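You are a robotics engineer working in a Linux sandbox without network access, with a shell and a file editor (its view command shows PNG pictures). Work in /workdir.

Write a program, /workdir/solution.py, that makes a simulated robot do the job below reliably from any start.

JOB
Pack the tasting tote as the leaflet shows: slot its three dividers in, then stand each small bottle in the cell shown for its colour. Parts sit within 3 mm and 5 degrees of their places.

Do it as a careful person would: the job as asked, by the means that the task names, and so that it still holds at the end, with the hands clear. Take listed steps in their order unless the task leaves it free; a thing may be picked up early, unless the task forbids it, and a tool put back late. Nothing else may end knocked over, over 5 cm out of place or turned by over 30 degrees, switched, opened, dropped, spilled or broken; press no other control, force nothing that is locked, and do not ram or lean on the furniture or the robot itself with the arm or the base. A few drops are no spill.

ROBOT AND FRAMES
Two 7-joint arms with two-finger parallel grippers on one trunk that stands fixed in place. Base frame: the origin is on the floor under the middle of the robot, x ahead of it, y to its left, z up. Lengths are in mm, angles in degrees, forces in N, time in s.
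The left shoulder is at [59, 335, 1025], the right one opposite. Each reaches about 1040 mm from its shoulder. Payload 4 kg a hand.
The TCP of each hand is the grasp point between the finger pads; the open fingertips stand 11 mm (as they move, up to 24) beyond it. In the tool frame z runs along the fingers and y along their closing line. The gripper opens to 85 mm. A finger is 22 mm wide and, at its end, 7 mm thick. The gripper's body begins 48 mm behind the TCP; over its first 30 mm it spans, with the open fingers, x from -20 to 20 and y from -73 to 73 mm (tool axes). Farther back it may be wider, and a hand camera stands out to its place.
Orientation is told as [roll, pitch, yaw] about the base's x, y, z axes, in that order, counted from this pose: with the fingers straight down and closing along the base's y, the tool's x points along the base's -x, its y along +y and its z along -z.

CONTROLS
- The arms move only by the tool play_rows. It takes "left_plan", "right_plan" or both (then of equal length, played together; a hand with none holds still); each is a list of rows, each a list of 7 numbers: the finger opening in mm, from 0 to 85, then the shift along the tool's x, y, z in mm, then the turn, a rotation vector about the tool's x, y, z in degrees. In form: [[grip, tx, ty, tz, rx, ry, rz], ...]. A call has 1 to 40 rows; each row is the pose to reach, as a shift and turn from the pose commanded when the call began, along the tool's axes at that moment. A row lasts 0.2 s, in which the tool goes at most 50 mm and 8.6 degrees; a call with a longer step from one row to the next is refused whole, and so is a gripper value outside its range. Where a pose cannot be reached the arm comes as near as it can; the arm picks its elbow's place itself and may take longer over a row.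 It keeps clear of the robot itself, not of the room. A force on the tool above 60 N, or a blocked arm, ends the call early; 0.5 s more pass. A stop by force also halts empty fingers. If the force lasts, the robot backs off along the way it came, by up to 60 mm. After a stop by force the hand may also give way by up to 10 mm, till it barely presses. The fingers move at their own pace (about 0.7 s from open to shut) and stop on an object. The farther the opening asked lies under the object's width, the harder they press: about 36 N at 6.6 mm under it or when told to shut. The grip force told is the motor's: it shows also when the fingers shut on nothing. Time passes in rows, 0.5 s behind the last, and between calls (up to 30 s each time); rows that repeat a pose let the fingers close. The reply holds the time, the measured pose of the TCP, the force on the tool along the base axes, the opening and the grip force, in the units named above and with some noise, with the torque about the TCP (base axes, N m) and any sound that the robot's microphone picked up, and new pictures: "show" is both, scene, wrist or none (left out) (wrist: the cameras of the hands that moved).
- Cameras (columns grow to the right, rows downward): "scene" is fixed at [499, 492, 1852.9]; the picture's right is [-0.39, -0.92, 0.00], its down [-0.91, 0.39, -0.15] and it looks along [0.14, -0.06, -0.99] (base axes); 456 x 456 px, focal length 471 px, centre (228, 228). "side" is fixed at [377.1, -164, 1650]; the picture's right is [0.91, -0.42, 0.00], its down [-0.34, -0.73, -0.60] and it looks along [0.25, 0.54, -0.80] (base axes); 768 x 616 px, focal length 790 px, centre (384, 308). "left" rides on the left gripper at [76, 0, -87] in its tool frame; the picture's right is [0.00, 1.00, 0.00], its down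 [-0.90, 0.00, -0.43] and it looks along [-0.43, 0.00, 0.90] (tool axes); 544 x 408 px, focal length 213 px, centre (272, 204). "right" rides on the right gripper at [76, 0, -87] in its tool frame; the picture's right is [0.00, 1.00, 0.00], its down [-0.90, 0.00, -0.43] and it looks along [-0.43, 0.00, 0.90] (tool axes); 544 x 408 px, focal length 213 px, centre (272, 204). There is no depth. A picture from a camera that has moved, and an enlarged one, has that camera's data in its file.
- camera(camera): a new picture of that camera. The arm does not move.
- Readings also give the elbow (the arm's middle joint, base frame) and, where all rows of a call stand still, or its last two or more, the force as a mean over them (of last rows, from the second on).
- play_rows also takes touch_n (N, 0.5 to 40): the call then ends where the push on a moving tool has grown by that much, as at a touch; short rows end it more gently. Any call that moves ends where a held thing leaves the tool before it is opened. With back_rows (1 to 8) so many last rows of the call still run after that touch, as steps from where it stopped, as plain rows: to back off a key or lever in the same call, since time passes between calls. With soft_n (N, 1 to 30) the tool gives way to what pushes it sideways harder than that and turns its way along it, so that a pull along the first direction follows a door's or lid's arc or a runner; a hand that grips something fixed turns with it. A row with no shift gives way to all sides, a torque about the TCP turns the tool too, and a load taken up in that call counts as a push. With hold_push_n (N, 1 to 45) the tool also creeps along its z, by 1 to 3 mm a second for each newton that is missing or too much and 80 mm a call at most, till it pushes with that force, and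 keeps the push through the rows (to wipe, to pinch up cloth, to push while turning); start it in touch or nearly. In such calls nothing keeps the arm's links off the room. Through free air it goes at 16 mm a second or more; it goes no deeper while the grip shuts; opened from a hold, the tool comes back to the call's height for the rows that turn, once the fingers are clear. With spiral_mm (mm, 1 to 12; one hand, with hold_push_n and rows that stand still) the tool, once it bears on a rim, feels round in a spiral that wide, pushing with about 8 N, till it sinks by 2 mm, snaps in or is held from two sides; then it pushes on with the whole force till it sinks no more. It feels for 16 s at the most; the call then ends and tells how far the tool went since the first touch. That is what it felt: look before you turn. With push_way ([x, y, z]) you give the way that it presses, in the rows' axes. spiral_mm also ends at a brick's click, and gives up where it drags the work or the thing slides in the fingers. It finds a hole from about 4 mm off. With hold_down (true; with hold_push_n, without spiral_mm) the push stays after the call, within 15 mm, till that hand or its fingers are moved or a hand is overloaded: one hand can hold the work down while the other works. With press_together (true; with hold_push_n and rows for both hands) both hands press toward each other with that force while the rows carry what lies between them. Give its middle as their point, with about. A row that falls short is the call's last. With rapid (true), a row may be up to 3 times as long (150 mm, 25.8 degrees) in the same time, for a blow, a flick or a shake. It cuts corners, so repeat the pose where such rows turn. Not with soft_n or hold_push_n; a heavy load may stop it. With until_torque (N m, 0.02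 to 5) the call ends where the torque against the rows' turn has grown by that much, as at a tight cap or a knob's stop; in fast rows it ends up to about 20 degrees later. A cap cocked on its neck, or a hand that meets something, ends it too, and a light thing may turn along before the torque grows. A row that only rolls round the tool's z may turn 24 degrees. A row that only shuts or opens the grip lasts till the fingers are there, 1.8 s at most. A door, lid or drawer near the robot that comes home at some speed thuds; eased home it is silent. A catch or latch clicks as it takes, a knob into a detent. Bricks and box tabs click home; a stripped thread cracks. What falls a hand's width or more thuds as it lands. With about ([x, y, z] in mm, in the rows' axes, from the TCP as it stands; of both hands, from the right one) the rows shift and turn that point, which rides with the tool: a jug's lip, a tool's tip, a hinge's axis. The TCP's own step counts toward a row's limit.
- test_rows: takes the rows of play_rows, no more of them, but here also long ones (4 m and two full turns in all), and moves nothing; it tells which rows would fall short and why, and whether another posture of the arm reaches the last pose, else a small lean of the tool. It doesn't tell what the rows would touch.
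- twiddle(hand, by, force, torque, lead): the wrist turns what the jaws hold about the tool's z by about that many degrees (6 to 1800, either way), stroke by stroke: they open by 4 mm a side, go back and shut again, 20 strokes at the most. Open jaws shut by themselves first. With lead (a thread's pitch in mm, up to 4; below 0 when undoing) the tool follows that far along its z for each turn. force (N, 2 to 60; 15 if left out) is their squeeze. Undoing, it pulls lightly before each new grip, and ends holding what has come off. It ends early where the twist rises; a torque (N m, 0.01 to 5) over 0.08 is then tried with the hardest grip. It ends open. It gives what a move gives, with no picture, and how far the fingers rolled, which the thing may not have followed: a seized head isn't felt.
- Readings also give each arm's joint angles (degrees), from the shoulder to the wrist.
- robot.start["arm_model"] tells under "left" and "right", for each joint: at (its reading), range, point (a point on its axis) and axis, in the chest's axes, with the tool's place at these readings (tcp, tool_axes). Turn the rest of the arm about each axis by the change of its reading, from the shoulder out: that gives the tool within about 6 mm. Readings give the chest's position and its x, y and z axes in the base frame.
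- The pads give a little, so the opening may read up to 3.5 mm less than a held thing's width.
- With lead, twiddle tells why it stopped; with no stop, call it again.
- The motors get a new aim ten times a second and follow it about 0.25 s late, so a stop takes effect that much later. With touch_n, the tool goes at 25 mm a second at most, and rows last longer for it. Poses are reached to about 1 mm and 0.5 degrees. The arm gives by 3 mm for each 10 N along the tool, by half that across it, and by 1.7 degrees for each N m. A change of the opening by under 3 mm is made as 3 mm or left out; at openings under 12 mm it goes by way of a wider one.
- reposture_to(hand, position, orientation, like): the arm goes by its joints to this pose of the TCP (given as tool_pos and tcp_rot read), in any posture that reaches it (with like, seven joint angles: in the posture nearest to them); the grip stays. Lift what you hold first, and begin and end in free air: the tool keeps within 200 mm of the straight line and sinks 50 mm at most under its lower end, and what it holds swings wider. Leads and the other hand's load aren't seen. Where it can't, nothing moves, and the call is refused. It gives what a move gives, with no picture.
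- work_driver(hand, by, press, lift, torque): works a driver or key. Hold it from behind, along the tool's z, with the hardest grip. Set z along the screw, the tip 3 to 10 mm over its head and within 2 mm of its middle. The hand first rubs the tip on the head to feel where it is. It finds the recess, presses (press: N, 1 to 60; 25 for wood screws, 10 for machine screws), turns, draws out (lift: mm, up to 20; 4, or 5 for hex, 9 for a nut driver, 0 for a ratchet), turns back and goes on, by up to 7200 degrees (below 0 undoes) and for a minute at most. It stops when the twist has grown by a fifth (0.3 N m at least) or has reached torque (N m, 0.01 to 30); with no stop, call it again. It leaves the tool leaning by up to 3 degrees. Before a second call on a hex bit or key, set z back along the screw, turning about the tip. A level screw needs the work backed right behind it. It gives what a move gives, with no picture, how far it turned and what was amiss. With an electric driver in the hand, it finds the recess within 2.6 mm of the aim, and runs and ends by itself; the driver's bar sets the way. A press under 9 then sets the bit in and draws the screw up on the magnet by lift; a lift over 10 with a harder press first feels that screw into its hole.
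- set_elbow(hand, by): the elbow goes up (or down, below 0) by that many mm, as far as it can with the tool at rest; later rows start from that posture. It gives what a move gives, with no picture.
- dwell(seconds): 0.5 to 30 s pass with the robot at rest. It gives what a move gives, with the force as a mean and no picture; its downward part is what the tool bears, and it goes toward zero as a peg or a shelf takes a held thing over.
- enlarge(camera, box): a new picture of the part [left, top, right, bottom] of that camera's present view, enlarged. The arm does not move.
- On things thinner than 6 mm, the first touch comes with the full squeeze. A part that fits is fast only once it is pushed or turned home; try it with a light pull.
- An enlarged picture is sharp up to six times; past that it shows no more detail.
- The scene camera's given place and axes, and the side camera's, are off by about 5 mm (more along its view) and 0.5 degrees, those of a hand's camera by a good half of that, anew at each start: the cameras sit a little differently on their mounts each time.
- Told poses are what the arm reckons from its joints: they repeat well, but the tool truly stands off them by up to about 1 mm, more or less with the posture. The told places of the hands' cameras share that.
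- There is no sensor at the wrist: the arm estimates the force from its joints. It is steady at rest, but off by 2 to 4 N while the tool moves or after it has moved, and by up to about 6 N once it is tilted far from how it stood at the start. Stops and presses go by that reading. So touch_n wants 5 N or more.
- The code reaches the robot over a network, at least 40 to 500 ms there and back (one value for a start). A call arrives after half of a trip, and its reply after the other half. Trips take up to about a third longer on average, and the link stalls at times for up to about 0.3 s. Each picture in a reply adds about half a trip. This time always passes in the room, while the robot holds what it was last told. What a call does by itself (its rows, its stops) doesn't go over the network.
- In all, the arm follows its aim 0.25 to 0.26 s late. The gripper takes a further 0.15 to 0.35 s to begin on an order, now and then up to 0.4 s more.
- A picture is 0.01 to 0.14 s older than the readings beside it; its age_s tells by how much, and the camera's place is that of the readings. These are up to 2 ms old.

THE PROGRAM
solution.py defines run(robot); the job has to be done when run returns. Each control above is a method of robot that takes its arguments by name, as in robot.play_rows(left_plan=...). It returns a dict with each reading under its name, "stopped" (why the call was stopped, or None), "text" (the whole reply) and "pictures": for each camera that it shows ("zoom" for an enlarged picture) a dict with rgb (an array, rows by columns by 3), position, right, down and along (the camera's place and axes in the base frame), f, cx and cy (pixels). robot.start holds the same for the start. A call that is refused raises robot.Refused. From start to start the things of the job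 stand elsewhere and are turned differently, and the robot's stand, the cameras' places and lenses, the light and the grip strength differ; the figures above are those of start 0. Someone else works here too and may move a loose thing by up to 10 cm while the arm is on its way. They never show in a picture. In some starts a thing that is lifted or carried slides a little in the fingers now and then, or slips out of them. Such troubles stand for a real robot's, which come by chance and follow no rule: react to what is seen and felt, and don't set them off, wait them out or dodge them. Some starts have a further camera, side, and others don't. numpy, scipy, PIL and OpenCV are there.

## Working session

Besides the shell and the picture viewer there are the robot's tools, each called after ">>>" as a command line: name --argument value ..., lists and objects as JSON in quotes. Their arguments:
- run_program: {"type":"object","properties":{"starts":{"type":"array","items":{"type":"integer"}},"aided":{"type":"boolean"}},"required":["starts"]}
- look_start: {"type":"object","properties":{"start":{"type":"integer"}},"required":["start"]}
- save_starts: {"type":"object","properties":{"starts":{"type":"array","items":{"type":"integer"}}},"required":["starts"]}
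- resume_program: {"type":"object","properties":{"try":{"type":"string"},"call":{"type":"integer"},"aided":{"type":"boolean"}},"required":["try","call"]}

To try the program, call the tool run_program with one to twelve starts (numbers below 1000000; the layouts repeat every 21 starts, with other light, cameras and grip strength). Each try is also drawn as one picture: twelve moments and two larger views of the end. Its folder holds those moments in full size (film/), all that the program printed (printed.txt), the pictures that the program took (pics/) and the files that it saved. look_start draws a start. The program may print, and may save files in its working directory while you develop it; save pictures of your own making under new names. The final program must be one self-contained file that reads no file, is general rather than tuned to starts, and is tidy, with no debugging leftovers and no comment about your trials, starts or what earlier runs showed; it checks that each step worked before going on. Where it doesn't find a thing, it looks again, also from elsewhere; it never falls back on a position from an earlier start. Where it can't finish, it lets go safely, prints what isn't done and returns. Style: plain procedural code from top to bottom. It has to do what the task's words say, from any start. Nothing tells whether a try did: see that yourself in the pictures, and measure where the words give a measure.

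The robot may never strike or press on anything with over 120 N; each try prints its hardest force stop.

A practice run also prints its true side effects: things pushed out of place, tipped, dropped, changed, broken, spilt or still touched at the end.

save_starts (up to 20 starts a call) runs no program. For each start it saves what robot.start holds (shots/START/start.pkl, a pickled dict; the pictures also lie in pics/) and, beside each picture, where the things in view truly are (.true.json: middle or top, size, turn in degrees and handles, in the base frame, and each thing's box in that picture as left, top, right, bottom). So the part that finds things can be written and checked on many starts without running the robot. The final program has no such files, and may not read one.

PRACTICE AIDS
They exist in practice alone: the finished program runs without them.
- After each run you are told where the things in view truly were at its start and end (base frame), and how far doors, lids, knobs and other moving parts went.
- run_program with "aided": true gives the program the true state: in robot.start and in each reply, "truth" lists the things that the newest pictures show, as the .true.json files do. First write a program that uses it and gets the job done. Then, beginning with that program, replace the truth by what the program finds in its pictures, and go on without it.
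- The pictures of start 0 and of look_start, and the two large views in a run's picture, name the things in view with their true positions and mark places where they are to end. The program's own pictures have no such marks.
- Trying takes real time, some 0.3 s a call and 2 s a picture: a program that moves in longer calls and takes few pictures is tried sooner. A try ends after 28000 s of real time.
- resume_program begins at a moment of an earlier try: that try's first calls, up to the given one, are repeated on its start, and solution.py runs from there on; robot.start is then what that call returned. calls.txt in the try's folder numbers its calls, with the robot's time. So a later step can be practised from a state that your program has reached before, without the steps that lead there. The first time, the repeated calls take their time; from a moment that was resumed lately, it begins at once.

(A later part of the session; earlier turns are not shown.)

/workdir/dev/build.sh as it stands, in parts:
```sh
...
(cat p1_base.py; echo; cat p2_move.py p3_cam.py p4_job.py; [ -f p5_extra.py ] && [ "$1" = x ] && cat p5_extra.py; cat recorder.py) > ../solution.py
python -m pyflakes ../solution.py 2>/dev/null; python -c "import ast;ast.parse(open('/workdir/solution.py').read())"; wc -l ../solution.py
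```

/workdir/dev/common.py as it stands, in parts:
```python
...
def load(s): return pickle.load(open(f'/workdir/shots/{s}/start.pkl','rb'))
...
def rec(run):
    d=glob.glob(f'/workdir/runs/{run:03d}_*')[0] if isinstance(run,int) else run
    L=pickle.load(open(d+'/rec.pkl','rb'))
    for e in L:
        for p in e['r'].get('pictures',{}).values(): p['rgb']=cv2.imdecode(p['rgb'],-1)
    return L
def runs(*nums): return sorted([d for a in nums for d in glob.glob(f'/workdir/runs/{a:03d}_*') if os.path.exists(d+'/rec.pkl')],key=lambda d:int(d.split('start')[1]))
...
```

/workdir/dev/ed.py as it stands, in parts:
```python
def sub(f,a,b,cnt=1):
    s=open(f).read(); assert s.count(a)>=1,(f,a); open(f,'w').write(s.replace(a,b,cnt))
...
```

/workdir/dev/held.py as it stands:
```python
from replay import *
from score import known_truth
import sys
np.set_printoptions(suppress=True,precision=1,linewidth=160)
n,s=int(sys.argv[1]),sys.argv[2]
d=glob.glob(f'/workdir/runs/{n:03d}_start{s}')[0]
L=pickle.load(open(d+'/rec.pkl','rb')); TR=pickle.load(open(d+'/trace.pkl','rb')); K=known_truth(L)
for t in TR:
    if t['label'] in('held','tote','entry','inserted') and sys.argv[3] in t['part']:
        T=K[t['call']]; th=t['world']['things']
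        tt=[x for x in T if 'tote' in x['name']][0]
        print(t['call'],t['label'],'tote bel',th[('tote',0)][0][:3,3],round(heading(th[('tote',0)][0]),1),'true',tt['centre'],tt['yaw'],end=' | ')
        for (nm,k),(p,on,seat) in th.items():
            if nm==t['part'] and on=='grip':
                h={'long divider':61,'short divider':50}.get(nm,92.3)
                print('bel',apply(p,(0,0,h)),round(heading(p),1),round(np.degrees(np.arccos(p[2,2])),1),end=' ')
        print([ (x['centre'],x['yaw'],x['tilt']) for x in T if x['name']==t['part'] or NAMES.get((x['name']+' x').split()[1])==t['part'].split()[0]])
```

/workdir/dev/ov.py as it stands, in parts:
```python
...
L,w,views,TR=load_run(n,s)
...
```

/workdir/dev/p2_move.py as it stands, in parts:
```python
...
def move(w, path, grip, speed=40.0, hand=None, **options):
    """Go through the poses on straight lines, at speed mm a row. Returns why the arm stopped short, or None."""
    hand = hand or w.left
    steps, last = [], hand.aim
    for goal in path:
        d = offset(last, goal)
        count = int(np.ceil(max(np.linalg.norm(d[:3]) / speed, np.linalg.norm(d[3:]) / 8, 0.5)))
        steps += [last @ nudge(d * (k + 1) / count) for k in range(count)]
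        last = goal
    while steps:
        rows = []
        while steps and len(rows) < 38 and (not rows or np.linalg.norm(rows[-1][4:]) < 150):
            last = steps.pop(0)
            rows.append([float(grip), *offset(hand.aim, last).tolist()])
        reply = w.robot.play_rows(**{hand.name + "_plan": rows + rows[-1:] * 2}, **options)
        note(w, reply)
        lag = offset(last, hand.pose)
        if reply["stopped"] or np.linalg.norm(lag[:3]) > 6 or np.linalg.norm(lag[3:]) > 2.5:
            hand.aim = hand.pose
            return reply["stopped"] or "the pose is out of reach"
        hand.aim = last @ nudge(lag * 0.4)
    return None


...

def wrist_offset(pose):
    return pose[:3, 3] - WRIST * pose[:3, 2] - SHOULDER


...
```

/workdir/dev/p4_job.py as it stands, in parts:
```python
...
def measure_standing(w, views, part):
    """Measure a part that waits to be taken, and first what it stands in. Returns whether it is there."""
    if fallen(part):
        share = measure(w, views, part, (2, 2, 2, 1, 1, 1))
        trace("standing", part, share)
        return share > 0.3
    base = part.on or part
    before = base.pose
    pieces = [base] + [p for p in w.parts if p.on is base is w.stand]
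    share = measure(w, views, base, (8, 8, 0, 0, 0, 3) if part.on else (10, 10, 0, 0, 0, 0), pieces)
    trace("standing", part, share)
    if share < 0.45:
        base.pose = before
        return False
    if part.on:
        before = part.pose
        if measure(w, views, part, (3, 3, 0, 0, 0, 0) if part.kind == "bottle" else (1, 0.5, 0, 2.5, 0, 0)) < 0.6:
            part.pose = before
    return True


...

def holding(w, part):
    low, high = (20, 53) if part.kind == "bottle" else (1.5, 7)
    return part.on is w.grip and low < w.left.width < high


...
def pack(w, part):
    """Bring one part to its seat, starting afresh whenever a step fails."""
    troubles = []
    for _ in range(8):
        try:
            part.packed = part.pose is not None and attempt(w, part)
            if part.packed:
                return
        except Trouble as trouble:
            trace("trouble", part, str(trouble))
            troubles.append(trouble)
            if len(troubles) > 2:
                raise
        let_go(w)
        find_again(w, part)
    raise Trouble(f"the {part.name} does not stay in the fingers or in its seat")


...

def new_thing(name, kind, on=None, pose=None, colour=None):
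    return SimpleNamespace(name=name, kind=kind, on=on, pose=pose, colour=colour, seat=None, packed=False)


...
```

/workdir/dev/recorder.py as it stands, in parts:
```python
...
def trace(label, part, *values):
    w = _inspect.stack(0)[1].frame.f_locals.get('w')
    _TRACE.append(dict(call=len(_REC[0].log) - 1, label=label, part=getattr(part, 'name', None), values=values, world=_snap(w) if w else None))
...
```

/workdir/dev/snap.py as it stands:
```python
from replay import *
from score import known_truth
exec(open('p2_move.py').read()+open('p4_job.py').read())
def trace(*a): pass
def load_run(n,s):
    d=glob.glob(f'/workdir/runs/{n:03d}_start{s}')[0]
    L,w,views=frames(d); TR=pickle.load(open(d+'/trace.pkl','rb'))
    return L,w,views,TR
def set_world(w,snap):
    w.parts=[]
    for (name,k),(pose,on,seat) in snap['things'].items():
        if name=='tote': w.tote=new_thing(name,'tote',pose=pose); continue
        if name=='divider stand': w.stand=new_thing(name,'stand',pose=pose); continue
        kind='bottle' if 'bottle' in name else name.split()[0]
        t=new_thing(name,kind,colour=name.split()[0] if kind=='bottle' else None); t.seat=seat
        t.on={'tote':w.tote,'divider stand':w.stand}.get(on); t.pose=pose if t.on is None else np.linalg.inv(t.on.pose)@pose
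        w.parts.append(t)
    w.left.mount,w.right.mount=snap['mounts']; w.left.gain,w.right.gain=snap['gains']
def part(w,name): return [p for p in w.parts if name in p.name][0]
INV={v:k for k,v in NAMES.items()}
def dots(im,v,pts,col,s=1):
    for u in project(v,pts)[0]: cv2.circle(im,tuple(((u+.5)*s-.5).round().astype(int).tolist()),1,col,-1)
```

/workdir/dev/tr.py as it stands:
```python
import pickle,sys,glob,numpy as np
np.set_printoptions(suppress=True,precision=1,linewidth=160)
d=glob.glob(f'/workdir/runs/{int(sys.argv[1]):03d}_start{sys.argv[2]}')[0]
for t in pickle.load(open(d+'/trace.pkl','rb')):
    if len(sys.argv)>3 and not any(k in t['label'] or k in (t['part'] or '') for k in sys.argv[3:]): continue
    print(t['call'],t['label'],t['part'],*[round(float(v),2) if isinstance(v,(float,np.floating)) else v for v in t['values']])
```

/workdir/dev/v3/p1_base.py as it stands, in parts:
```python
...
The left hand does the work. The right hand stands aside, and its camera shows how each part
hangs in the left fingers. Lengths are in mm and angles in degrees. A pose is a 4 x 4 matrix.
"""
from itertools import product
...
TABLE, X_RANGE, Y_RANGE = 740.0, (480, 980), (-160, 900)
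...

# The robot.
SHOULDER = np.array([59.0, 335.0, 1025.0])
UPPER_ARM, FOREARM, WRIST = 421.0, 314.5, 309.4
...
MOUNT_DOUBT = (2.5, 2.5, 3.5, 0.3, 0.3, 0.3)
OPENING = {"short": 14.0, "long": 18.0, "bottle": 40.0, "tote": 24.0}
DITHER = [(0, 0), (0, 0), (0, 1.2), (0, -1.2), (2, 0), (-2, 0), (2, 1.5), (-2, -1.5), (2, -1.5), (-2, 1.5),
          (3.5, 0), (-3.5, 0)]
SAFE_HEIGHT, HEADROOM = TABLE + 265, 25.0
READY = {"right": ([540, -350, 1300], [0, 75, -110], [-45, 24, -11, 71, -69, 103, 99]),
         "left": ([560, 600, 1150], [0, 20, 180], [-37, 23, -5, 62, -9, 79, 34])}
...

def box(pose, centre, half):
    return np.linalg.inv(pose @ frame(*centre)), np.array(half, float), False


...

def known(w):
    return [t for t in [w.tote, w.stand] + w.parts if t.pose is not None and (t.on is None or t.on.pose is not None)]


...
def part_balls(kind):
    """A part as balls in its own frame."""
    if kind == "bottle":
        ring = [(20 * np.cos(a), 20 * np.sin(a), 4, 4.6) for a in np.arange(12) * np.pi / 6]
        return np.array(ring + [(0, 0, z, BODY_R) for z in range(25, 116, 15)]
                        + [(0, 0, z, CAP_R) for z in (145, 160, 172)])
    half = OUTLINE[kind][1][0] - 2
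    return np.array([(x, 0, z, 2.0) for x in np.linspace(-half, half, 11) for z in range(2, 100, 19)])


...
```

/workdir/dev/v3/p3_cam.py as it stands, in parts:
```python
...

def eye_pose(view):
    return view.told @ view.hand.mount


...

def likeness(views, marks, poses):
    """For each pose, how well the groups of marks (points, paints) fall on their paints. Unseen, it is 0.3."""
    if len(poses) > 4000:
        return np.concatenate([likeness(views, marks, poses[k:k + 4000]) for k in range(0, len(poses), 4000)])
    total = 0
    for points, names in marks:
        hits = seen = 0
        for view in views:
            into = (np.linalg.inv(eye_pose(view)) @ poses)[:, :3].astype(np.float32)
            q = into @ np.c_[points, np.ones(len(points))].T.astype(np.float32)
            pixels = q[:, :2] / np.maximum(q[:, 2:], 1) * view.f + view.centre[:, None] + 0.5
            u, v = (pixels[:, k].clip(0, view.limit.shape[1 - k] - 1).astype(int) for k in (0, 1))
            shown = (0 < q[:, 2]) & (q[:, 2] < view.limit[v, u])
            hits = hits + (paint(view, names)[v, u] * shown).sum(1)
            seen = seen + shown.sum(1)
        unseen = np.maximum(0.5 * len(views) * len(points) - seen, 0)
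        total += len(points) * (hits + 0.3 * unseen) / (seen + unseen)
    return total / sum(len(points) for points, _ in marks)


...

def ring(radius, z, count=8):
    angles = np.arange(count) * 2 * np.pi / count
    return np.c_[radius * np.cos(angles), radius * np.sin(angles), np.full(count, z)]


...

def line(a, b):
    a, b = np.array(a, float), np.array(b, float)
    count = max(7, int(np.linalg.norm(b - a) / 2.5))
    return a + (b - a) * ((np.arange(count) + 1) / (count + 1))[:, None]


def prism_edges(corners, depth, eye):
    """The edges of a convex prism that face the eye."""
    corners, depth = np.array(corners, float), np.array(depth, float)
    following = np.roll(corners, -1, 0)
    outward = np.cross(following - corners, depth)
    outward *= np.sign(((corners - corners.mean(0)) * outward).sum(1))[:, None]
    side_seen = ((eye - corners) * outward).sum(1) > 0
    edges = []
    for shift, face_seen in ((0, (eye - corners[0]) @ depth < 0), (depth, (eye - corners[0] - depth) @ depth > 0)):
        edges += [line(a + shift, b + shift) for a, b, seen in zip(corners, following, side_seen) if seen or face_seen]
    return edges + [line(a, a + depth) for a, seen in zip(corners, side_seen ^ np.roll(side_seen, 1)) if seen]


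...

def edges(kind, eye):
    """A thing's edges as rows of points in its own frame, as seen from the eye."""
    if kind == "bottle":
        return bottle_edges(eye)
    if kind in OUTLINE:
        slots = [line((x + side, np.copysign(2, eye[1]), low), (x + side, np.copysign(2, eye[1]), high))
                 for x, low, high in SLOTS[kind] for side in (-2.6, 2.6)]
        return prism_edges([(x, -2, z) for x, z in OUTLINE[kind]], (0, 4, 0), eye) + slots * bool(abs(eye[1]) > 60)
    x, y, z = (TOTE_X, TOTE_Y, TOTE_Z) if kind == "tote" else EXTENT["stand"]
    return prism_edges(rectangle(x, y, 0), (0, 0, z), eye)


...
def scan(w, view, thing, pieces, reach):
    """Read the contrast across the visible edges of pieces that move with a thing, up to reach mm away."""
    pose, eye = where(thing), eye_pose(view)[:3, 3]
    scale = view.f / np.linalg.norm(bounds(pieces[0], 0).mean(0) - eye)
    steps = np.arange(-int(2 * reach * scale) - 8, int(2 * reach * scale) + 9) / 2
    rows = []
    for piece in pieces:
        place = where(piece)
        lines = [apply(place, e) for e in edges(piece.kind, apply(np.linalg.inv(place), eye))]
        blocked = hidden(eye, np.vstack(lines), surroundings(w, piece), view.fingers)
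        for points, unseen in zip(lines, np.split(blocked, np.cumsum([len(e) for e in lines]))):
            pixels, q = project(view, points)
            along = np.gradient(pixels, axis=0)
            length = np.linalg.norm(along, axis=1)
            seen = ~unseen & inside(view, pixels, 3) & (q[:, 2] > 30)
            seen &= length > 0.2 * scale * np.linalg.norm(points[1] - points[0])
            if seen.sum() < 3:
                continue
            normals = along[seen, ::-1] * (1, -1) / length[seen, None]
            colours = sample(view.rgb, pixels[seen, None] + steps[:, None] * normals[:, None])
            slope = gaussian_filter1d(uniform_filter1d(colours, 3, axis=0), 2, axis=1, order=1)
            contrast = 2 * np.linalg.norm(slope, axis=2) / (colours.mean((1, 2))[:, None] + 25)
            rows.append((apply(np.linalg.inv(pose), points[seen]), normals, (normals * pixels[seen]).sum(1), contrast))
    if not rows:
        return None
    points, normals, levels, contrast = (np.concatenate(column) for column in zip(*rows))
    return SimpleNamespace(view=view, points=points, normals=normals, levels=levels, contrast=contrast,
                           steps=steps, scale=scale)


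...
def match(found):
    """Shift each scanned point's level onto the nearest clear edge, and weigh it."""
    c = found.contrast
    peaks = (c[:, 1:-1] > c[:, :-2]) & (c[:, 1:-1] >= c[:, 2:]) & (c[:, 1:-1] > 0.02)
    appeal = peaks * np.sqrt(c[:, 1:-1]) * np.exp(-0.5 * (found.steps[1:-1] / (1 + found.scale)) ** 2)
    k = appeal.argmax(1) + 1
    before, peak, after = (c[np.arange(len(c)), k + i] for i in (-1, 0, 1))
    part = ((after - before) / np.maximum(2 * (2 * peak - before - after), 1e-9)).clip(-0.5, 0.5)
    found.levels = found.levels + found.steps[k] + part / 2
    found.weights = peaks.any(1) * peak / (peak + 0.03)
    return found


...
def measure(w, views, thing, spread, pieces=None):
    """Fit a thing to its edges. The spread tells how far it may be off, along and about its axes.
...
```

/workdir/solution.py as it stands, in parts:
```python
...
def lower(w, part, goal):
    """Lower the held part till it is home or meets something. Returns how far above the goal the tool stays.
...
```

```bash
cd /workdir/dev; python score.py 35 2>&1 | cut -c1-150
```

```text
129 worst 2.3 ok stan 0.69 tote 0.98 held 0.72 seat 0.85 slid []
130 worst 1.7 ok stan 0.65 tote 0.82 held 0.77 seat 0.83 slid []
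131 worst 1.8 ok stan 0.55 tote 0.90 held 0.68 seat 0.81 slid []
132 worst 2.4 ok stan 0.56 tote 0.94 held 0.67 seat 0.81 slid [5]
     86 seated long divider 0.92 [ 0.8  0.8  7.5  0.3 -0.  -0. ]
     93 located long divider 1.53 tote [709.  373.1 747.9] 1.0 [1.5 0.9 0.8 1.  0.8 1.  0.8 0.9 0.9 0.9 0.8 0.9 0.8]
     100 located long divider 1.51 tote [709.  373.3 747.9] 1.0 [1.5 0.9 0.8 0.9 0.8 0.9 0.9 1.  0.9 1.  0.7 0.9 0.8]
133 worst 1.2 ok stan 0.63 tote 0.90 held 0.67 seat 0.86 slid [4, -3]
134 worst 1.9 ok stan 0.61 tote 0.94 held 0.79 seat 0.74 slid []
135 worst 1.7 ok stan 0.62 tote 0.86 held 0.67 seat 0.80 slid []
     80 inserted long divider 72.78 stopped in row 10  [ 0.7  0.2 72.8] 0
136 worst 2.1 ok stan 0.60 tote 0.87 held 0.71 seat 0.78 slid [2]
137 worst 1.9 ok stan 0.54 tote 0.74 held 0.67 seat 0.66 slid [4, -4]
     60 inserted short divider 77.08 stopped in row 5 ( [-0.1 -0.8 77.1] 0
     66 inserted short divider 79.02 stopped in row 4 ( [ 0.3 -0.1 79. ] 0
138 worst 2.4 ok stan 0.63 tote 0.93 held 0.71 seat 0.86 slid [28, 21, 18]
     41 located short divider 1.53 divider stand [600.3 579.9 748. ] 1.0 [1.5 1.1 0.9 1.  1.  1.  1.  1.  0.9 1.  1.  1.  1. ]
     48 located short divider 1.53 divider stand [600.5 580.  748. ] 1.0 [1.5 1.3 1.  1.2 1.  1.  0.9 1.  1.  1.  1.  1.1 1. ]
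     69 located short divider 1.46 divider stand [600.9 580.9 748. ] 1.0 [1.5 1.  1.  1.1 1.  1.  0.9 1.  0.9 1.  0.9 1.  0.9]
     76 located short divider 1.51 divider stand [601.1 580.7 748. ] 1.0 [1.5 1.1 1.  1.2 1.  1.1 1.1 1.3 1.  1.3 1.  1.1 1. ]
     265 located blue bottle 1.83 None [533.1 252.8 740. ] 1.0 [1.8 1.3 1.4 1.3]
139 worst 1.9 ok stan 0.69 tote 0.83 held 0.78 seat 0.80 slid []
140 worst 2.0 ok stan 0.62 tote 0.80 held 0.68 seat 0.85 slid [3]
     133 moved divider stand 0.59 0.71 [  0.4 -17.7   0.   -0.    0.    0.1]
```

```bash
cd /workdir/dev; cat > t27.py <<'EOF'
from common import *
import sys
rows=[]
for d in runs(*map(int,sys.argv[1:])):
    TR=pickle.load(open(d+'/trace.pkl','rb')); L=pickle.load(open(d+'/rec.pkl','rb'))
    for t in TR:
        if t['label']=='tote': rows.append((round(t['values'][0],2),d[-12:],t['call'],t['part'],L[t['call']]['tag'].split('<')[2]))
rows.sort(); print(len(rows),np.percentile([r[0] for r in rows],[1,5,25,50]))
for r in rows[:16]: print(*r)
EOF
python t27.py 28 30 33 35; python tr.py 35 137 tote entry inserted held | sed -n 4,22p | cut -c1-170; cat ov.py
```

```text
731 [0.82 0.87 0.94 0.97]
0.74 035_start137 136 green bottle put
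0.8 035_start140 78 long divider put
0.82 /030_start94 42 short divider seated
0.82 030_start103 34 short divider put
0.82 035_start130 100 purple bottle put
0.82 035_start130 126 green bottle put
0.82 035_start137 114 red bottle put
0.82 035_start140 100 red bottle put
0.82 035_start140 122 green bottle put
0.83 /028_start82 56 short divider put
0.83 /028_start84 185 yellow bottle seated
0.83 035_start130 64 short divider seated
0.83 035_start130 148 red bottle put
0.83 035_start130 170 yellow bottle put
0.83 035_start130 216 orange bottle put
0.83 035_start139 73 short divider seated
36 held short divider 0.72 [-0.1  0.   1.8  0.  -0.6  0. ]
37 entry short divider [ 0.2  0.2 -0.   0.   0.1 -0.1] [ 0.3 -0.2  0.1  0.  -0.1  0.1]
38 inserted short divider 1.26 stopped in row 21 (left hand): the force on the tool changed by as much as was asked; the commanded pose now lies on the row's line, as far
44 tote short divider 0.95
47 moved tote 0.84 0.92 [-0.3  2.3 -0.  -0.  -0.  -0.7]
55 held short divider 0.84 [-3.8  0.  -0.4  0.  -0.4  0. ]
58 tote short divider 0.9
58 held short divider 0.87 [ 1.5  0.   1.7  0.  -0.1  0. ]
59 entry short divider [-0.3  0.2  0.5 -0.   0.2  0.1] [ 0.1 -0.2 -0.5 -0.  -0.2 -0.1]
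60 inserted short divider 77.08 stopped in row 5 (left hand): the force on the tool changed by as much as was asked; the commanded pose now lies on the row's line, as far
64 tote short divider 0.91
64 held short divider 0.8 [ 0.3  0.  -0.1  0.   0.1  0. ]
65 entry short divider [ 0.2  0.2 -0.3 -0.   0.1  0.1] [ 0.3 -0.2  0.3 -0.  -0.1 -0.1]
66 inserted short divider 79.02 stopped in row 4 (left hand): the force on the tool changed by as much as was asked; the commanded pose now lies on the row's line, as far
70 tote short divider 0.96
70 held short divider 0.85 [ 0.2  0.  -0.1  0.   0.2  0. ]
71 entry short divider [-0.3  0.3  0.3  0.   0.  -0. ] [-0.2  0.9 -0.3  0.  -0.   0. ]
72 inserted short divider 1.2 None [0.6 0.3 1.2] 0
78 tote short divider 0.96
"""ov.py run start call [partname]: overlay of belief on the last two views before the call"""
from snap import *
n,s,call=map(int,sys.argv[1:4])
L,w,views,TR=load_run(n,s)
t=[t for t in TR if t['call']<=call][-1]
snapw=t['world']
rnote(w,L[call]['r'])
w.parts=[]
for (name,k),(pose,on,seat) in snapw['things'].items():
    if name=='tote': w.tote=new_thing(name,'tote',pose=pose); continue
    if name=='divider stand': w.stand=new_thing(name,'stand',pose=pose); continue
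    kind='bottle' if 'bottle' in name else name.split()[0]
    w.parts.append(new_thing(name,kind,pose=pose))
w.left.mount,w.right.mount=snapw['mounts']
print(offset(np.eye(4),w.left.mount).round(2),offset(np.eye(4),w.right.mount).round(2))
vs=[v for v in views if v.i<=call][-2:]
ims=[draw(w,v,[w.tote]+[p for p in w.parts if p.pose is not None],s=2) for v in vs]
cv2.imwrite('/tmp/ov.png',np.vstack(ims)[...,::-1])
```

```bash
cd /workdir/dev; python ov.py 35 137 136; python tr.py 35 137 tote moved entry inserted seated | sed -n 18,60p | cut -c1-120; python held.py 35 137 short 2>&1 | tail -20 | cut -c1-170
```

```text
[-0.32 -1.07  2.68  0.16  0.09 -0.01] [ 3.91 -2.51  2.91 -0.17  0.13 -0.01]
66 inserted short divider 79.02 stopped in row 4 (left hand): the force on the tool changed by as much as was asked; the
70 tote short divider 0.96
71 entry short divider [-0.3  0.3  0.3  0.   0.  -0. ] [-0.2  0.9 -0.3  0.  -0.   0. ]
72 inserted short divider 1.2 None [0.6 0.3 1.2] 0
78 tote short divider 0.96
78 seated short divider 0.94 [ 0.3 -0.7  0.1 -0.4  0.   0. ]
81 moved tote 0.84 0.9 [ 0.3  3.  -0.  -0.  -0.  -0.2]
81 moved red bottle 0.81 0.99 [ 3.8 -7.   0.   0.   0.   0. ]
92 tote long divider 0.92
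93 entry long divider [ 0.1  0.1 -0.6  0.2 -0.1 -0.3] [-0.2  0.1  0.6  0.1  0.1  0.3]
94 inserted long divider 1.02 None [ 0.4 -0.4  1. ] 0
100 tote long divider 0.94
100 seated long divider 0.94 [ 0.3  1.  -0.3  0.5  0.  -0. ]
103 moved tote 0.61 0.74 [ 0.  0.  0. -0. -0. -0.]
114 tote red bottle 0.82
115 entry red bottle [ 0.2  0.6 -0.7  0.1 -0.3 -0.1] [-1.2 -0.6  0.7 -0.   0.3  0.1]
116 inserted red bottle 0.83 None [0.3 0.4 0.8] 0
122 tote red bottle 0.91
122 seated red bottle 0.66 [-1.3  0.7 -2.1  0.  -0.   0. ]
125 moved divider stand 0.58 0.71 [ 1.  -2.5  0.  -0.   0.   1. ]
136 tote green bottle 0.74
137 entry green bottle [-0.1  0.   0.   0.1 -0.2 -0.1] [-0.6  0.3 -0.1  0.1  0.2  0.1]
142 inserted green bottle 1.43 None [ 0.8 -0.7  1.4] 4
148 tote green bottle 0.96
148 seated green bottle 0.93 [ 0.6  1.7  0.4 -0.   0.   0. ]
151 moved divider stand 0.73 0.8 [-4.7  5.5 -0.  -0.  -0.   0.3]
162 tote purple bottle 0.95
163 entry purple bottle [ 0.   0.  -0.6 -0.1 -0.2 -0. ] [-0.9 -0.3  0.6 -0.1  0.2 -0. ]
168 inserted purple bottle 1.88 None [ 0.3 -0.   1.9] 4
174 tote purple bottle 0.96
174 seated purple bottle 0.95 [ 0.2  1.1  0.5 -0.  -0.   0. ]
177 moved divider stand 0.76 0.84 [ 2.3  1.2  0.   0.   0.  -0.6]
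188 tote orange bottle 0.87
189 entry orange bottle [-0.9  0.7 -0.1 -0.1  0.1 -0. ] [-0.7 -1.  -0.3 -0.1 -0.1  0. ]
190 inserted orange bottle 1.08 None [0.1 0.2 1.1] 0
196 tote orange bottle 0.96
196 seated orange bottle 0.9 [-0.1  1.   0.5 -0.  -0.   0. ]
199 moved divider stand 0.61 0.66 [-0.5 -1.3  0.  -0.   0.   0.6]
210 tote blue bottle 0.95
211 entry blue bottle [-0.5  0.3  0.5 -0.1  0.2  0. ] [ 0.3 -0.5 -0.6 -0.1 -0.2 -0.1]
212 inserted blue bottle 2.07 None [0.3 0.1 2.1] 0
218 tote blue bottle 0.97
218 seated blue bottle 0.86 [-1.1  0.2  0.7 -0.  -0.   0. ]
33 held tote bel [706.4 382.9 740. ] -82.0 true [706.0, 382.0, 784.0] -83.0 | bel [643.6 576.  826.7] -26.2 0.4 [([666.0, 617.0, 798.0], -27.0, 2), ([645.0, 575.0, 828.0]
36 tote tote bel [706.  383.3 740. ] -82.2 true [706.0, 382.0, 784.0] -83.0 | bel [710.2 354.7 903.3] 7.9 0.0 [([666.0, 617.0, 798.0], -27.0, 2), ([711.0, 354.0, 904.0], 
36 held tote bel [705.9 383.6 740. ] -82.2 true [706.0, 382.0, 784.0] -83.0 | bel [710.5 354.8 905.1] 7.9 0.6 [([666.0, 617.0, 798.0], -27.0, 2), ([711.0, 354.0, 904.0], 
37 entry tote bel [705.9 383.6 740. ] -82.2 true [706.0, 382.0, 784.0] -83.0 | bel [710.  355.2 886.1] 7.9 0.1 [([666.0, 617.0, 798.0], -27.0, 2), ([711.0, 355.0, 885.0],
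38 inserted tote bel [705.9 383.6 740. ] -82.2 true [706.0, 383.0, 784.0] -82.0 | bel [710.  355.3 799.3] 7.9 0.6 [([666.0, 617.0, 798.0], -27.0, 2), ([711.0, 355.0, 798.
44 tote tote bel [706.  384.5 740. ] -81.8 true [706.0, 383.0, 784.0] -82.0 | [([666.0, 617.0, 798.0], -27.0, 2), ([711.0, 355.0, 798.0], 8.0, 0)]
55 held tote bel [708.2 385.1 740. ] -82.6 true [706.0, 383.0, 784.0] -82.0 | bel [662.4 616.5 827.9] -25.8 0.6 [([665.0, 615.0, 828.0], -26.0, 0), ([711.0, 355.0, 798.0]
58 tote tote bel [706.4 384.4 740. ] -81.9 true [706.0, 383.0, 784.0] -82.0 | bel [703.6 412.8 902.8] 7.2 0.1 [([706.0, 413.0, 903.0], 7.0, 0), ([711.0, 355.0, 798.0], 8.
58 held tote bel [706.6 384.4 740. ] -81.9 true [706.0, 383.0, 784.0] -82.0 | bel [705.2 413.  904.6] 7.2 0.3 [([706.0, 413.0, 903.0], 7.0, 0), ([711.0, 355.0, 798.0], 8.
59 entry tote bel [706.6 384.4 740. ] -81.9 true [706.0, 383.0, 784.0] -82.0 | bel [702.5 412.4 885.5] 8.0 0.2 [([704.0, 412.0, 884.0], 8.0, 0), ([711.0, 355.0, 798.0], 8
60 inserted tote bel [706.6 384.4 740. ] -81.9 true [706.0, 383.0, 784.0] -82.0 | bel [702.5 411.8 875.1] 8.0 0.1 [([704.0, 412.0, 874.0], 8.0, 1), ([711.0, 355.0, 798.0]
64 tote tote bel [707.1 384.7 740. ] -81.9 true [706.0, 383.0, 784.0] -82.0 | bel [702.4 412.9 903.5] 8.0 0.2 [([703.0, 413.0, 902.0], 8.0, 0), ([711.0, 355.0, 798.0], 8.
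64 held tote bel [707.2 384.7 740. ] -81.9 true [706.0, 383.0, 784.0] -82.0 | bel [702.7 413.  903.4] 8.0 0.1 [([703.0, 413.0, 902.0], 8.0, 0), ([711.0, 355.0, 798.0], 8.
65 entry tote bel [707.2 384.7 740. ] -81.9 true [706.0, 383.0, 784.0] -82.0 | bel [703.4 412.8 886.3] 8.0 0.1 [([704.0, 413.0, 885.0], 8.0, 0), ([711.0, 355.0, 798.0], 8
66 inserted tote bel [707.2 384.7 740. ] -81.9 true [707.0, 384.0, 784.0] -82.0 | bel [703.3 412.8 877. ] 8.0 0.1 [([704.0, 413.0, 876.0], 8.0, 0), ([712.0, 356.0, 798.0]
70 tote tote bel [707.8 385.3 740. ] -81.9 true [707.0, 384.0, 784.0] -82.0 | bel [703.2 413.4 903. ] 8.1 0.3 [([704.0, 413.0, 902.0], 8.0, 1), ([712.0, 356.0, 798.0], 8.
70 held tote bel [707.8 385.3 740. ] -81.9 true [707.0, 384.0, 784.0] -82.0 | bel [703.2 413.4 902.9] 8.1 0.5 [([704.0, 413.0, 902.0], 8.0, 1), ([712.0, 356.0, 798.0], 8.
71 entry tote bel [707.8 385.3 740. ] -81.9 true [707.0, 384.0, 784.0] -82.0 | bel [703.4 414.4 885.7] 8.1 0.0 [([704.0, 414.0, 884.0], 8.0, 0), ([712.0, 356.0, 798.0], 8
72 inserted tote bel [707.8 385.3 740. ] -81.9 true [708.0, 386.0, 784.0] -82.0 | bel [704.1 415.  799.2] 8.1 0.2 [([705.0, 415.0, 798.0], 8.0, 0), ([713.0, 358.0, 798.0]
78 tote tote bel [708.6 387.6 740. ] -81.5 true [708.0, 386.0, 784.0] -82.0 | [([705.0, 414.0, 798.0], 8.0, 0), ([713.0, 358.0, 798.0], 8.0, 0)]
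```

View /tmp/ov.png

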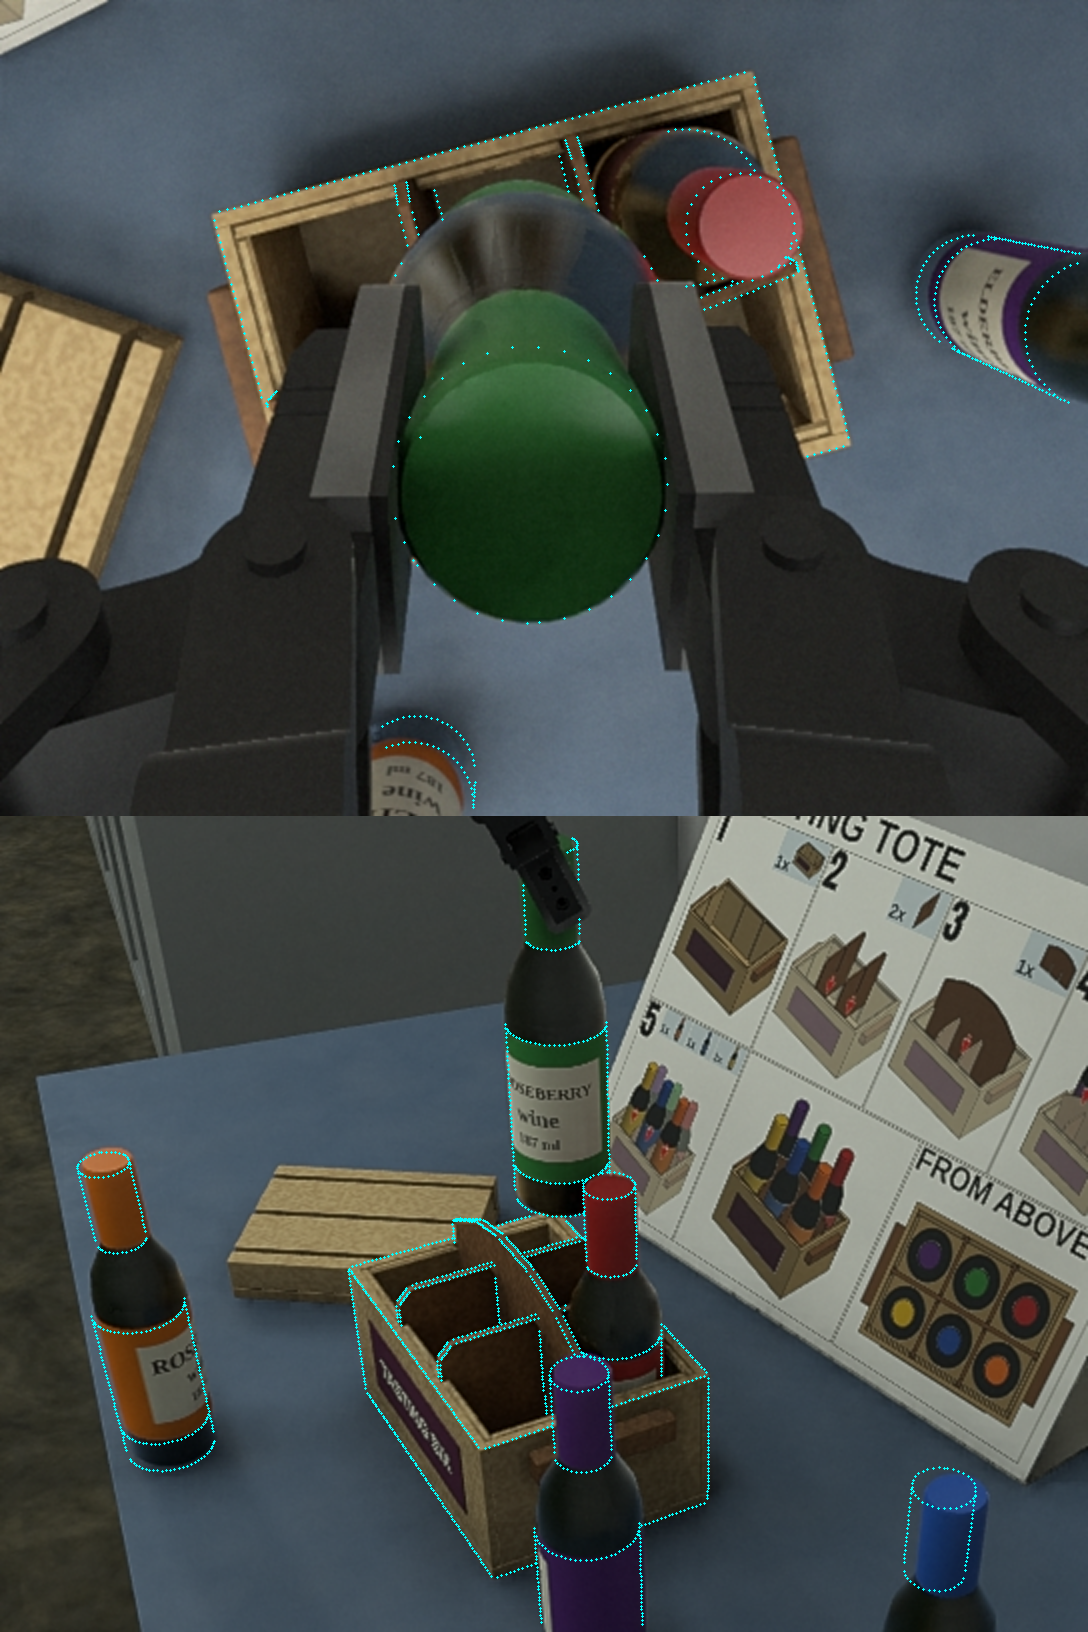

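```bash
cd /workdir/dev; cat > t28.py <<'EOF'
from common import *
import sys,glob,os
for d in sorted(glob.glob('/workdir/runs/0*')):
    n=int(os.path.basename(d)[:3])
    if n<15 or not os.path.exists(d+'/rec.pkl'): continue
    src=open(d+'/solution.py').read()
    hook='mover' if 'MOVER' in src else 'forced' if '"forced"' in src else 'hook' if ('_lower' in src or '_zlib' in src or '_drop' in src.lower()) else ''
    try: L=pickle.load(open(d+'/rec.pkl','rb'))
    except Exception: continue
    ev=[(i,e['tag'].split('<')[1:3],e['r'].get('left_tool_pos'),e['r'].get('left_grip_width')) for i,e in enumerate(L) if 'left the tool' in (e['r'].get('stopped') or '')]
    msg=open(d+'/printed.txt').read().strip()[-400:].split('\n')[-1][:60]
    if ev or ('packed.' not in msg and not hook): print(os.path.basename(d),hook,[(i,t[0],round(p[2])) for i,t,p,_ in ev],msg)
EOF
python t28.py; ls /workdir/runs | cut -c1-3 | uniq -c | tr '\n' ' '
```

```text
017_start57  [] Stopped, because lost. Not packed: green bottle, red bottle,
018_start69 hook [(76, 'move', 969)] Stopped, because lost. Not packed: long divider, purple bott
019_start67  [] Stopped, because done. Not packed: short divider, short divi
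020_start69  [] Stopped, because there is no way to take the long divider an
021_start68  [] Stopped, because done. Not packed: short divider, short divi
022_start59  [] Stopped, because done. Not packed: short divider, short divi
023_start42  [] Stopped, because done. Not packed: short divider, short divi
024_start50  [] Stopped, because done. Not packed: short divider, short divi
025_start56  [] Stopped, because done. Not packed: short divider, short divi
028_start82  [] Stopped, because the long divider does not go in. Not packed
028_start86  [(74, 'must_move', 950)] Stopped, because the arm was stopped on its way: stopped in 
031_start109 mover [(131, 'put', 1029)] The tote is packed.
      1 003       1 004       1 005       1 006       1 007       1 008       8 009      12 010       2 011      12 012       6 013       1 015      12 016       1 017      12 018       1 019       1 020       1 021       1 022       1 023       1 024       1 025      12 026       1 027      12 028       1 029      12 030      12 031       3 032       3 033      10 034      12 035 
```

```bash
cd /workdir/runs/035_start140; ls . film; ls pics | head -5; tail -3 calls.txt | cut -c1-200; cat printed.txt | cut -c1-200
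```

```text
.:
calls.txt
film
film.png
pics
printed.txt
rec.pkl
solution.py
trace.pkl

film:
00_0s.png
01_40s.png
02_64s.png
03_91s.png
04_111s.png
05_141s.png
06_168s.png
07_209s.png
08_250s.png
09_311s.png
10_365s.png
11_433s.png
000_left.json
000_left.png
000_right.json
000_right.png
000_scene.json
227 431.7 s enlarge
228 432.2 s enlarge
229 432.7 s enlarge
The tote is packed.
```

```bash
cd /workdir/dev; grep -n "trace(" p?_*.py | grep -v p5 | cut -c1-150; awk 'length>120 {print FILENAME": "FNR": "length}' p1_base.py p2_move.py p3_cam.py p4_job.py
```

```text
p4_job.py:38:                trace("moved", thing, present, score, offset(before, thing.pose))
p4_job.py:92:    trace("located", part, merit, getattr(part.on, "name", None), where(part)[:3, 3], where(part)[2, 2], np.array([f[0] for f in found]))
p4_job.py:182:            trace("found", thing, score)
p4_job.py:230:        trace("standing", part, share)
p4_job.py:236:    trace("standing", part, share)
p4_job.py:268:    trace("centred", part, share, offset(np.eye(4), w.left.mount))
p4_job.py:290:        trace("endwise", part, offset(best, w.grip.pose)[0])
p4_job.py:291:    trace("held", part, most - 0.05, offset(before, best))
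p4_job.py:323:        trace("descent blocked", part)
p4_job.py:328:        trace("no grip", part)
p4_job.py:375:    trace("tote", part, share)
p4_job.py:398:    trace("inserted", part, w.left.pose[2, 3] - goal[2, 3], stopped, miss, _)
p4_job.py:419:        trace("entry", part, offset(raised(goal, entry), w.left.pose), offset(raised(seat, entry), where(part)))
p4_job.py:440:    trace("seated", part, share, error)
p4_job.py:480:    trace("aside", part, cost)
p4_job.py:549:            trace("trouble", part, str(trouble))
p4_job.py:569:                trace("misplaced", part)
p4_job.py: 92: 137
```

```bash
cd /workdir/dev; cat > /tmp/e6.py <<'EOF'
import sys,re; sys.path.insert(0,'/workdir/dev')
from ed import *
f='/workdir/dev/p1_base.py'
sub(f,'''        ring = [(20 * np.cos(a), 20 * np.sin(a), 4, 4.6) for a in np.arange(12) * np.pi / 6]
        return np.array(ring + ''','''        foot = [(20 * np.cos(a), 20 * np.sin(a), 4, 4.6) for a in np.arange(12) * np.pi / 6]
        return np.array(foot + ''')
sub(f,'''# The robot.
''','''# The left arm: its build, the limits that it is kept within, and how far a camera may sit off its told place.
''')
sub(f,'''OPENING = {"short": 14.0, "long": 18.0, "bottle": 40.0, "tote": 24.0}
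DITHER =''','''
# The fingers' opening around each thing, and the shifts that are tried in turn till a part goes in.
OPENING = {"short": 14.0, "long": 18.0, "bottle": 40.0, "tote": 24.0}
DITHER =''')
sub(f,'''SAFE_HEIGHT, HEADROOM = TABLE + 265, 25.0
READY =''','''
# The height of free travel, the working postures (position, orientation, joints), and two rounds of lookouts.
SAFE_HEIGHT, HEADROOM = TABLE + 265, 25.0
READY =''')
sub(f,'''def box(pose, centre, half):
''','''def box(pose, centre, half):
    """A solid is told by its inverse pose, its half sizes and whether it is round."""
''')
sub(f,'''def known(w):
''','''def known(w):
    """The things whose place is known."""
''')
sub(f,'''hangs in the left fingers. Lengths are in mm and angles in degrees. A pose is a 4 x 4 matrix.
''','''hangs in the left fingers. Things are found by their colours and then measured by their edges.
Lengths are in mm and angles in degrees. A pose is a 4 x 4 matrix. The record w holds the robot,
its hands, and all that is known of the things.
''')
f='/workdir/dev/p2_move.py'
sub(f,'rows.append([float(grip), *offset','rows.append([float(np.clip(grip, 0, 85)), *offset')
sub(f,'''def wrist_offset(pose):
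''','''def wrist_offset(pose):
    """The way from the left shoulder to the wrist."""
''')
f='/workdir/dev/p3_cam.py'
s=open(f).read()
a=s.index('def likeness('); b=s.index('def ring(')
s=s[:a]+re.sub(r'(?<!of )\bmarks\b','groups',s[a:b])+s[b:]
a=s.index('def prism_edges('); b=s.index('def edges(')
t=s[a:b]; t=re.sub(r'(?<![_\w])edges( = | \+= | \+ |\n)',r'lines\1',t)
s=s[:a]+t+s[b:]
s=s.replace('(np.concatenate(column) for column in zip(*rows))','map(np.concatenate, zip(*rows))')
s=s.replace('    part = ((after - before)','    fraction = ((after - before)').replace('found.steps[k] + part / 2','found.steps[k] + fraction / 2')
s=s.replace('''def line(a, b):
''','''def line(a, b):
    """Points along a straight edge, without its ends."""
''').replace('''def eye_pose(view):
''','''def eye_pose(view):
    """The camera's pose, corrected by what has been learnt of its mount."""
''')
open(f,'w').write(s)
f='/workdir/dev/p4_job.py'
sub(f,'''        share = measure(w, views, part, (2, 2, 2, 1, 1, 1))
        trace("standing", part, share)
        return share > 0.3
''','''        return measure(w, views, part, (2, 2, 2, 1, 1, 1)) > 0.3
''')
sub(f,'        except Trouble as trouble:\n','        except (Trouble, w.robot.Refused) as trouble:\n')
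sub(f,'''    troubles = []
''','''    troubles = 0
''')
sub(f,'''        except (Trouble, w.robot.Refused) as trouble:
            trace("trouble", part, str(trouble))
            troubles.append(trouble)
            if len(troubles) > 2:
''','''        except (Trouble, w.robot.Refused):
            trace("trouble", part, _tb.format_exc()[-60:].split(":")[-1])
            troubles += 1
            if troubles > 2:
''')
sub(f,'''def holding(w, part):
''','''def holding(w, part):
    """Whether the fingers' opening tells that the part is still between them."""
''')
sub(f,'''def new_thing(name, kind, on=None, pose=None, colour=None):
''','''def new_thing(name, kind, on=None, pose=None, colour=None):
    """The record of a thing. Its seat is the pose in the tote where it is to end."""
''')
EOF
python /tmp/e6.py; cat > final.sh <<'EOF'
cd /workdir/dev
python - <<'PY'
import re
s='\n\n\n'.join(open(f).read().strip('\n') for f in('p1_base.py','p2_move.py','p3_cam.py','p4_job.py'))+'\n'
s=re.sub(r'(?m)^ *trace\(.*\n','',s)
open('/workdir/solution.py','w').write(s)
PY
python -c "import ast;ast.parse(open('/workdir/solution.py').read())"; wc -l ../solution.py; awk 'length>120' ../solution.py
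EOF
sh final.sh; diff <(cat v3/p3_cam.py) p3_cam.py | grep '^[<>]' | cut -c1-130; cat > lint.py <<'EOF'
import ast,builtins,symtable
src=open('/workdir/solution.py').read(); T=ast.parse(src)
top={n.name for n in T.body if isinstance(n,(ast.FunctionDef,ast.ClassDef))}|{x.id for n in T.body if isinstance(n,ast.Assign) for t in n.targets for x in ast.walk(t) if isinstance(x,ast.Name)}|{a.asname or a.name for n in T.body if isinstance(n,(ast.Import,ast.ImportFrom)) for a in n.names}
loads={x.id for x in ast.walk(T) if isinstance(x,ast.Name) and isinstance(x.ctx,ast.Load)}
print('unused top',top-loads)
for f in T.body:
    if isinstance(f,ast.FunctionDef):
        st={x.id for x in ast.walk(f) if isinstance(x,ast.Name) and isinstance(x.ctx,ast.Store)}|{x.arg for x in ast.walk(f) if isinstance(x,ast.arg)}|{x.name for x in ast.walk(f) if isinstance(x,(ast.ExceptHandler,ast.FunctionDef)) and x.name and x is not f}
        ld={x.id for x in ast.walk(f) if isinstance(x,ast.Name) and isinstance(x.ctx,ast.Load)}
        if st-ld-{'_'}: print(f.name,'unused',st-ld-{'_'})
        if st&top: print(f.name,'shadows',st&top)
        if ld-st-top-set(dir(builtins)): print(f.name,'undefined',ld-st-top-set(dir(builtins)))
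print([f.name for f in T.body if isinstance(f,ast.FunctionDef) and not ast.get_docstring(f)])
EOF
python lint.py
```

```text
1481 ../solution.py
>     """The camera's pose, corrected by what has been learnt of its mount."""
< def likeness(views, marks, poses):
> def likeness(views, groups, poses):
<         return np.concatenate([likeness(views, marks, poses[k:k + 4000]) for k in range(0, len(poses), 4000)])
>         return np.concatenate([likeness(views, groups, poses[k:k + 4000]) for k in range(0, len(poses), 4000)])
<     for points, names in marks:
>     for points, names in groups:
<     return total / sum(len(points) for points, _ in marks)
>     return total / sum(len(points) for points, _ in groups)
< def climb(views, marks, pose, spread):
> def climb(views, groups, pose, spread):
<         scores = likeness(views, marks, pose @ nudge(steps))
>         scores = likeness(views, groups, pose @ nudge(steps))
<     return likeness(views, marks, pose[None])[0], pose
>     return likeness(views, groups, pose[None])[0], pose
< def search(views, marks, poses, spread=(6, 6, 0, 0, 0, 5)):
> def search(views, groups, poses, spread=(6, 6, 0, 0, 0, 5)):
<     scores = likeness(views, marks, poses)
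>     scores = likeness(views, groups, poses)
<         found.append(climb(views, marks, best, np.array(spread)))
>         found.append(climb(views, groups, best, np.array(spread)))
>     """Points along a straight edge, without its ends."""
<     edges = []
>     lines = []
<         edges += [line(a + shift, b + shift) for a, b, seen in zip(corners, following, side_seen) if seen or face_seen]
<     return edges + [line(a, a + depth) for a, seen in zip(corners, side_seen ^ np.roll(side_seen, 1)) if seen]
>         lines += [line(a + shift, b + shift) for a, b, seen in zip(corners, following, side_seen) if seen or face_seen]
>     return lines + [line(a, a + depth) for a, seen in zip(corners, side_seen ^ np.roll(side_seen, 1)) if seen]
<     edges = [arc(CAP_R, 185, -3.1, 3.1)]
>     lines = [arc(CAP_R, 185, -3.1, 3.1)]
<             edges += [arc(radius, z, -0.85 * half, 0.85 * half) for z in bands]
<             edges += [line(end, (*end[:2], top)) for end in arc(radius, bands[0], -half, half)[[0, -1]]]
>             lines += [arc(radius, z, -0.85 * half, 0.85 * half) for z in bands]
>             lines += [line(end, (*end[:2], top)) for end in arc(radius, bands[0], -half, half)[[0, -1]]]
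<         edges += [arc(BODY_R, 103, 1.0, 2.3), arc(BODY_R, 103, -2.3, -1.0)]
<     return edges
>         lines += [arc(BODY_R, 103, 1.0, 2.3), arc(BODY_R, 103, -2.3, -1.0)]
>     return lines
<     points, normals, levels, contrast = (np.concatenate(column) for column in zip(*rows))
>     points, normals, levels, contrast = map(np.concatenate, zip(*rows))
<     part = ((after - before) / np.maximum(2 * (2 * peak - before - after), 1e-9)).clip(-0.5, 0.5)
<     found.levels = found.levels + found.steps[k] + part / 2
>     fraction = ((after - before) / np.maximum(2 * (2 * peak - before - after), 1e-9)).clip(-0.5, 0.5)
>     found.levels = found.levels + found.steps[k] + fraction / 2
unused top {'run'}
plan_move shadows {'take', 'put'}
['frame', 'apply', 'raised', 'bearing', 'wrap', 'drum', 'solids', 'solids_of', 'surroundings', 'placed', 'gaps', 'camera_pose', 'inside', 'pose_grid', 'ring', 'rectangle', 'edge_matches', 'run']
```

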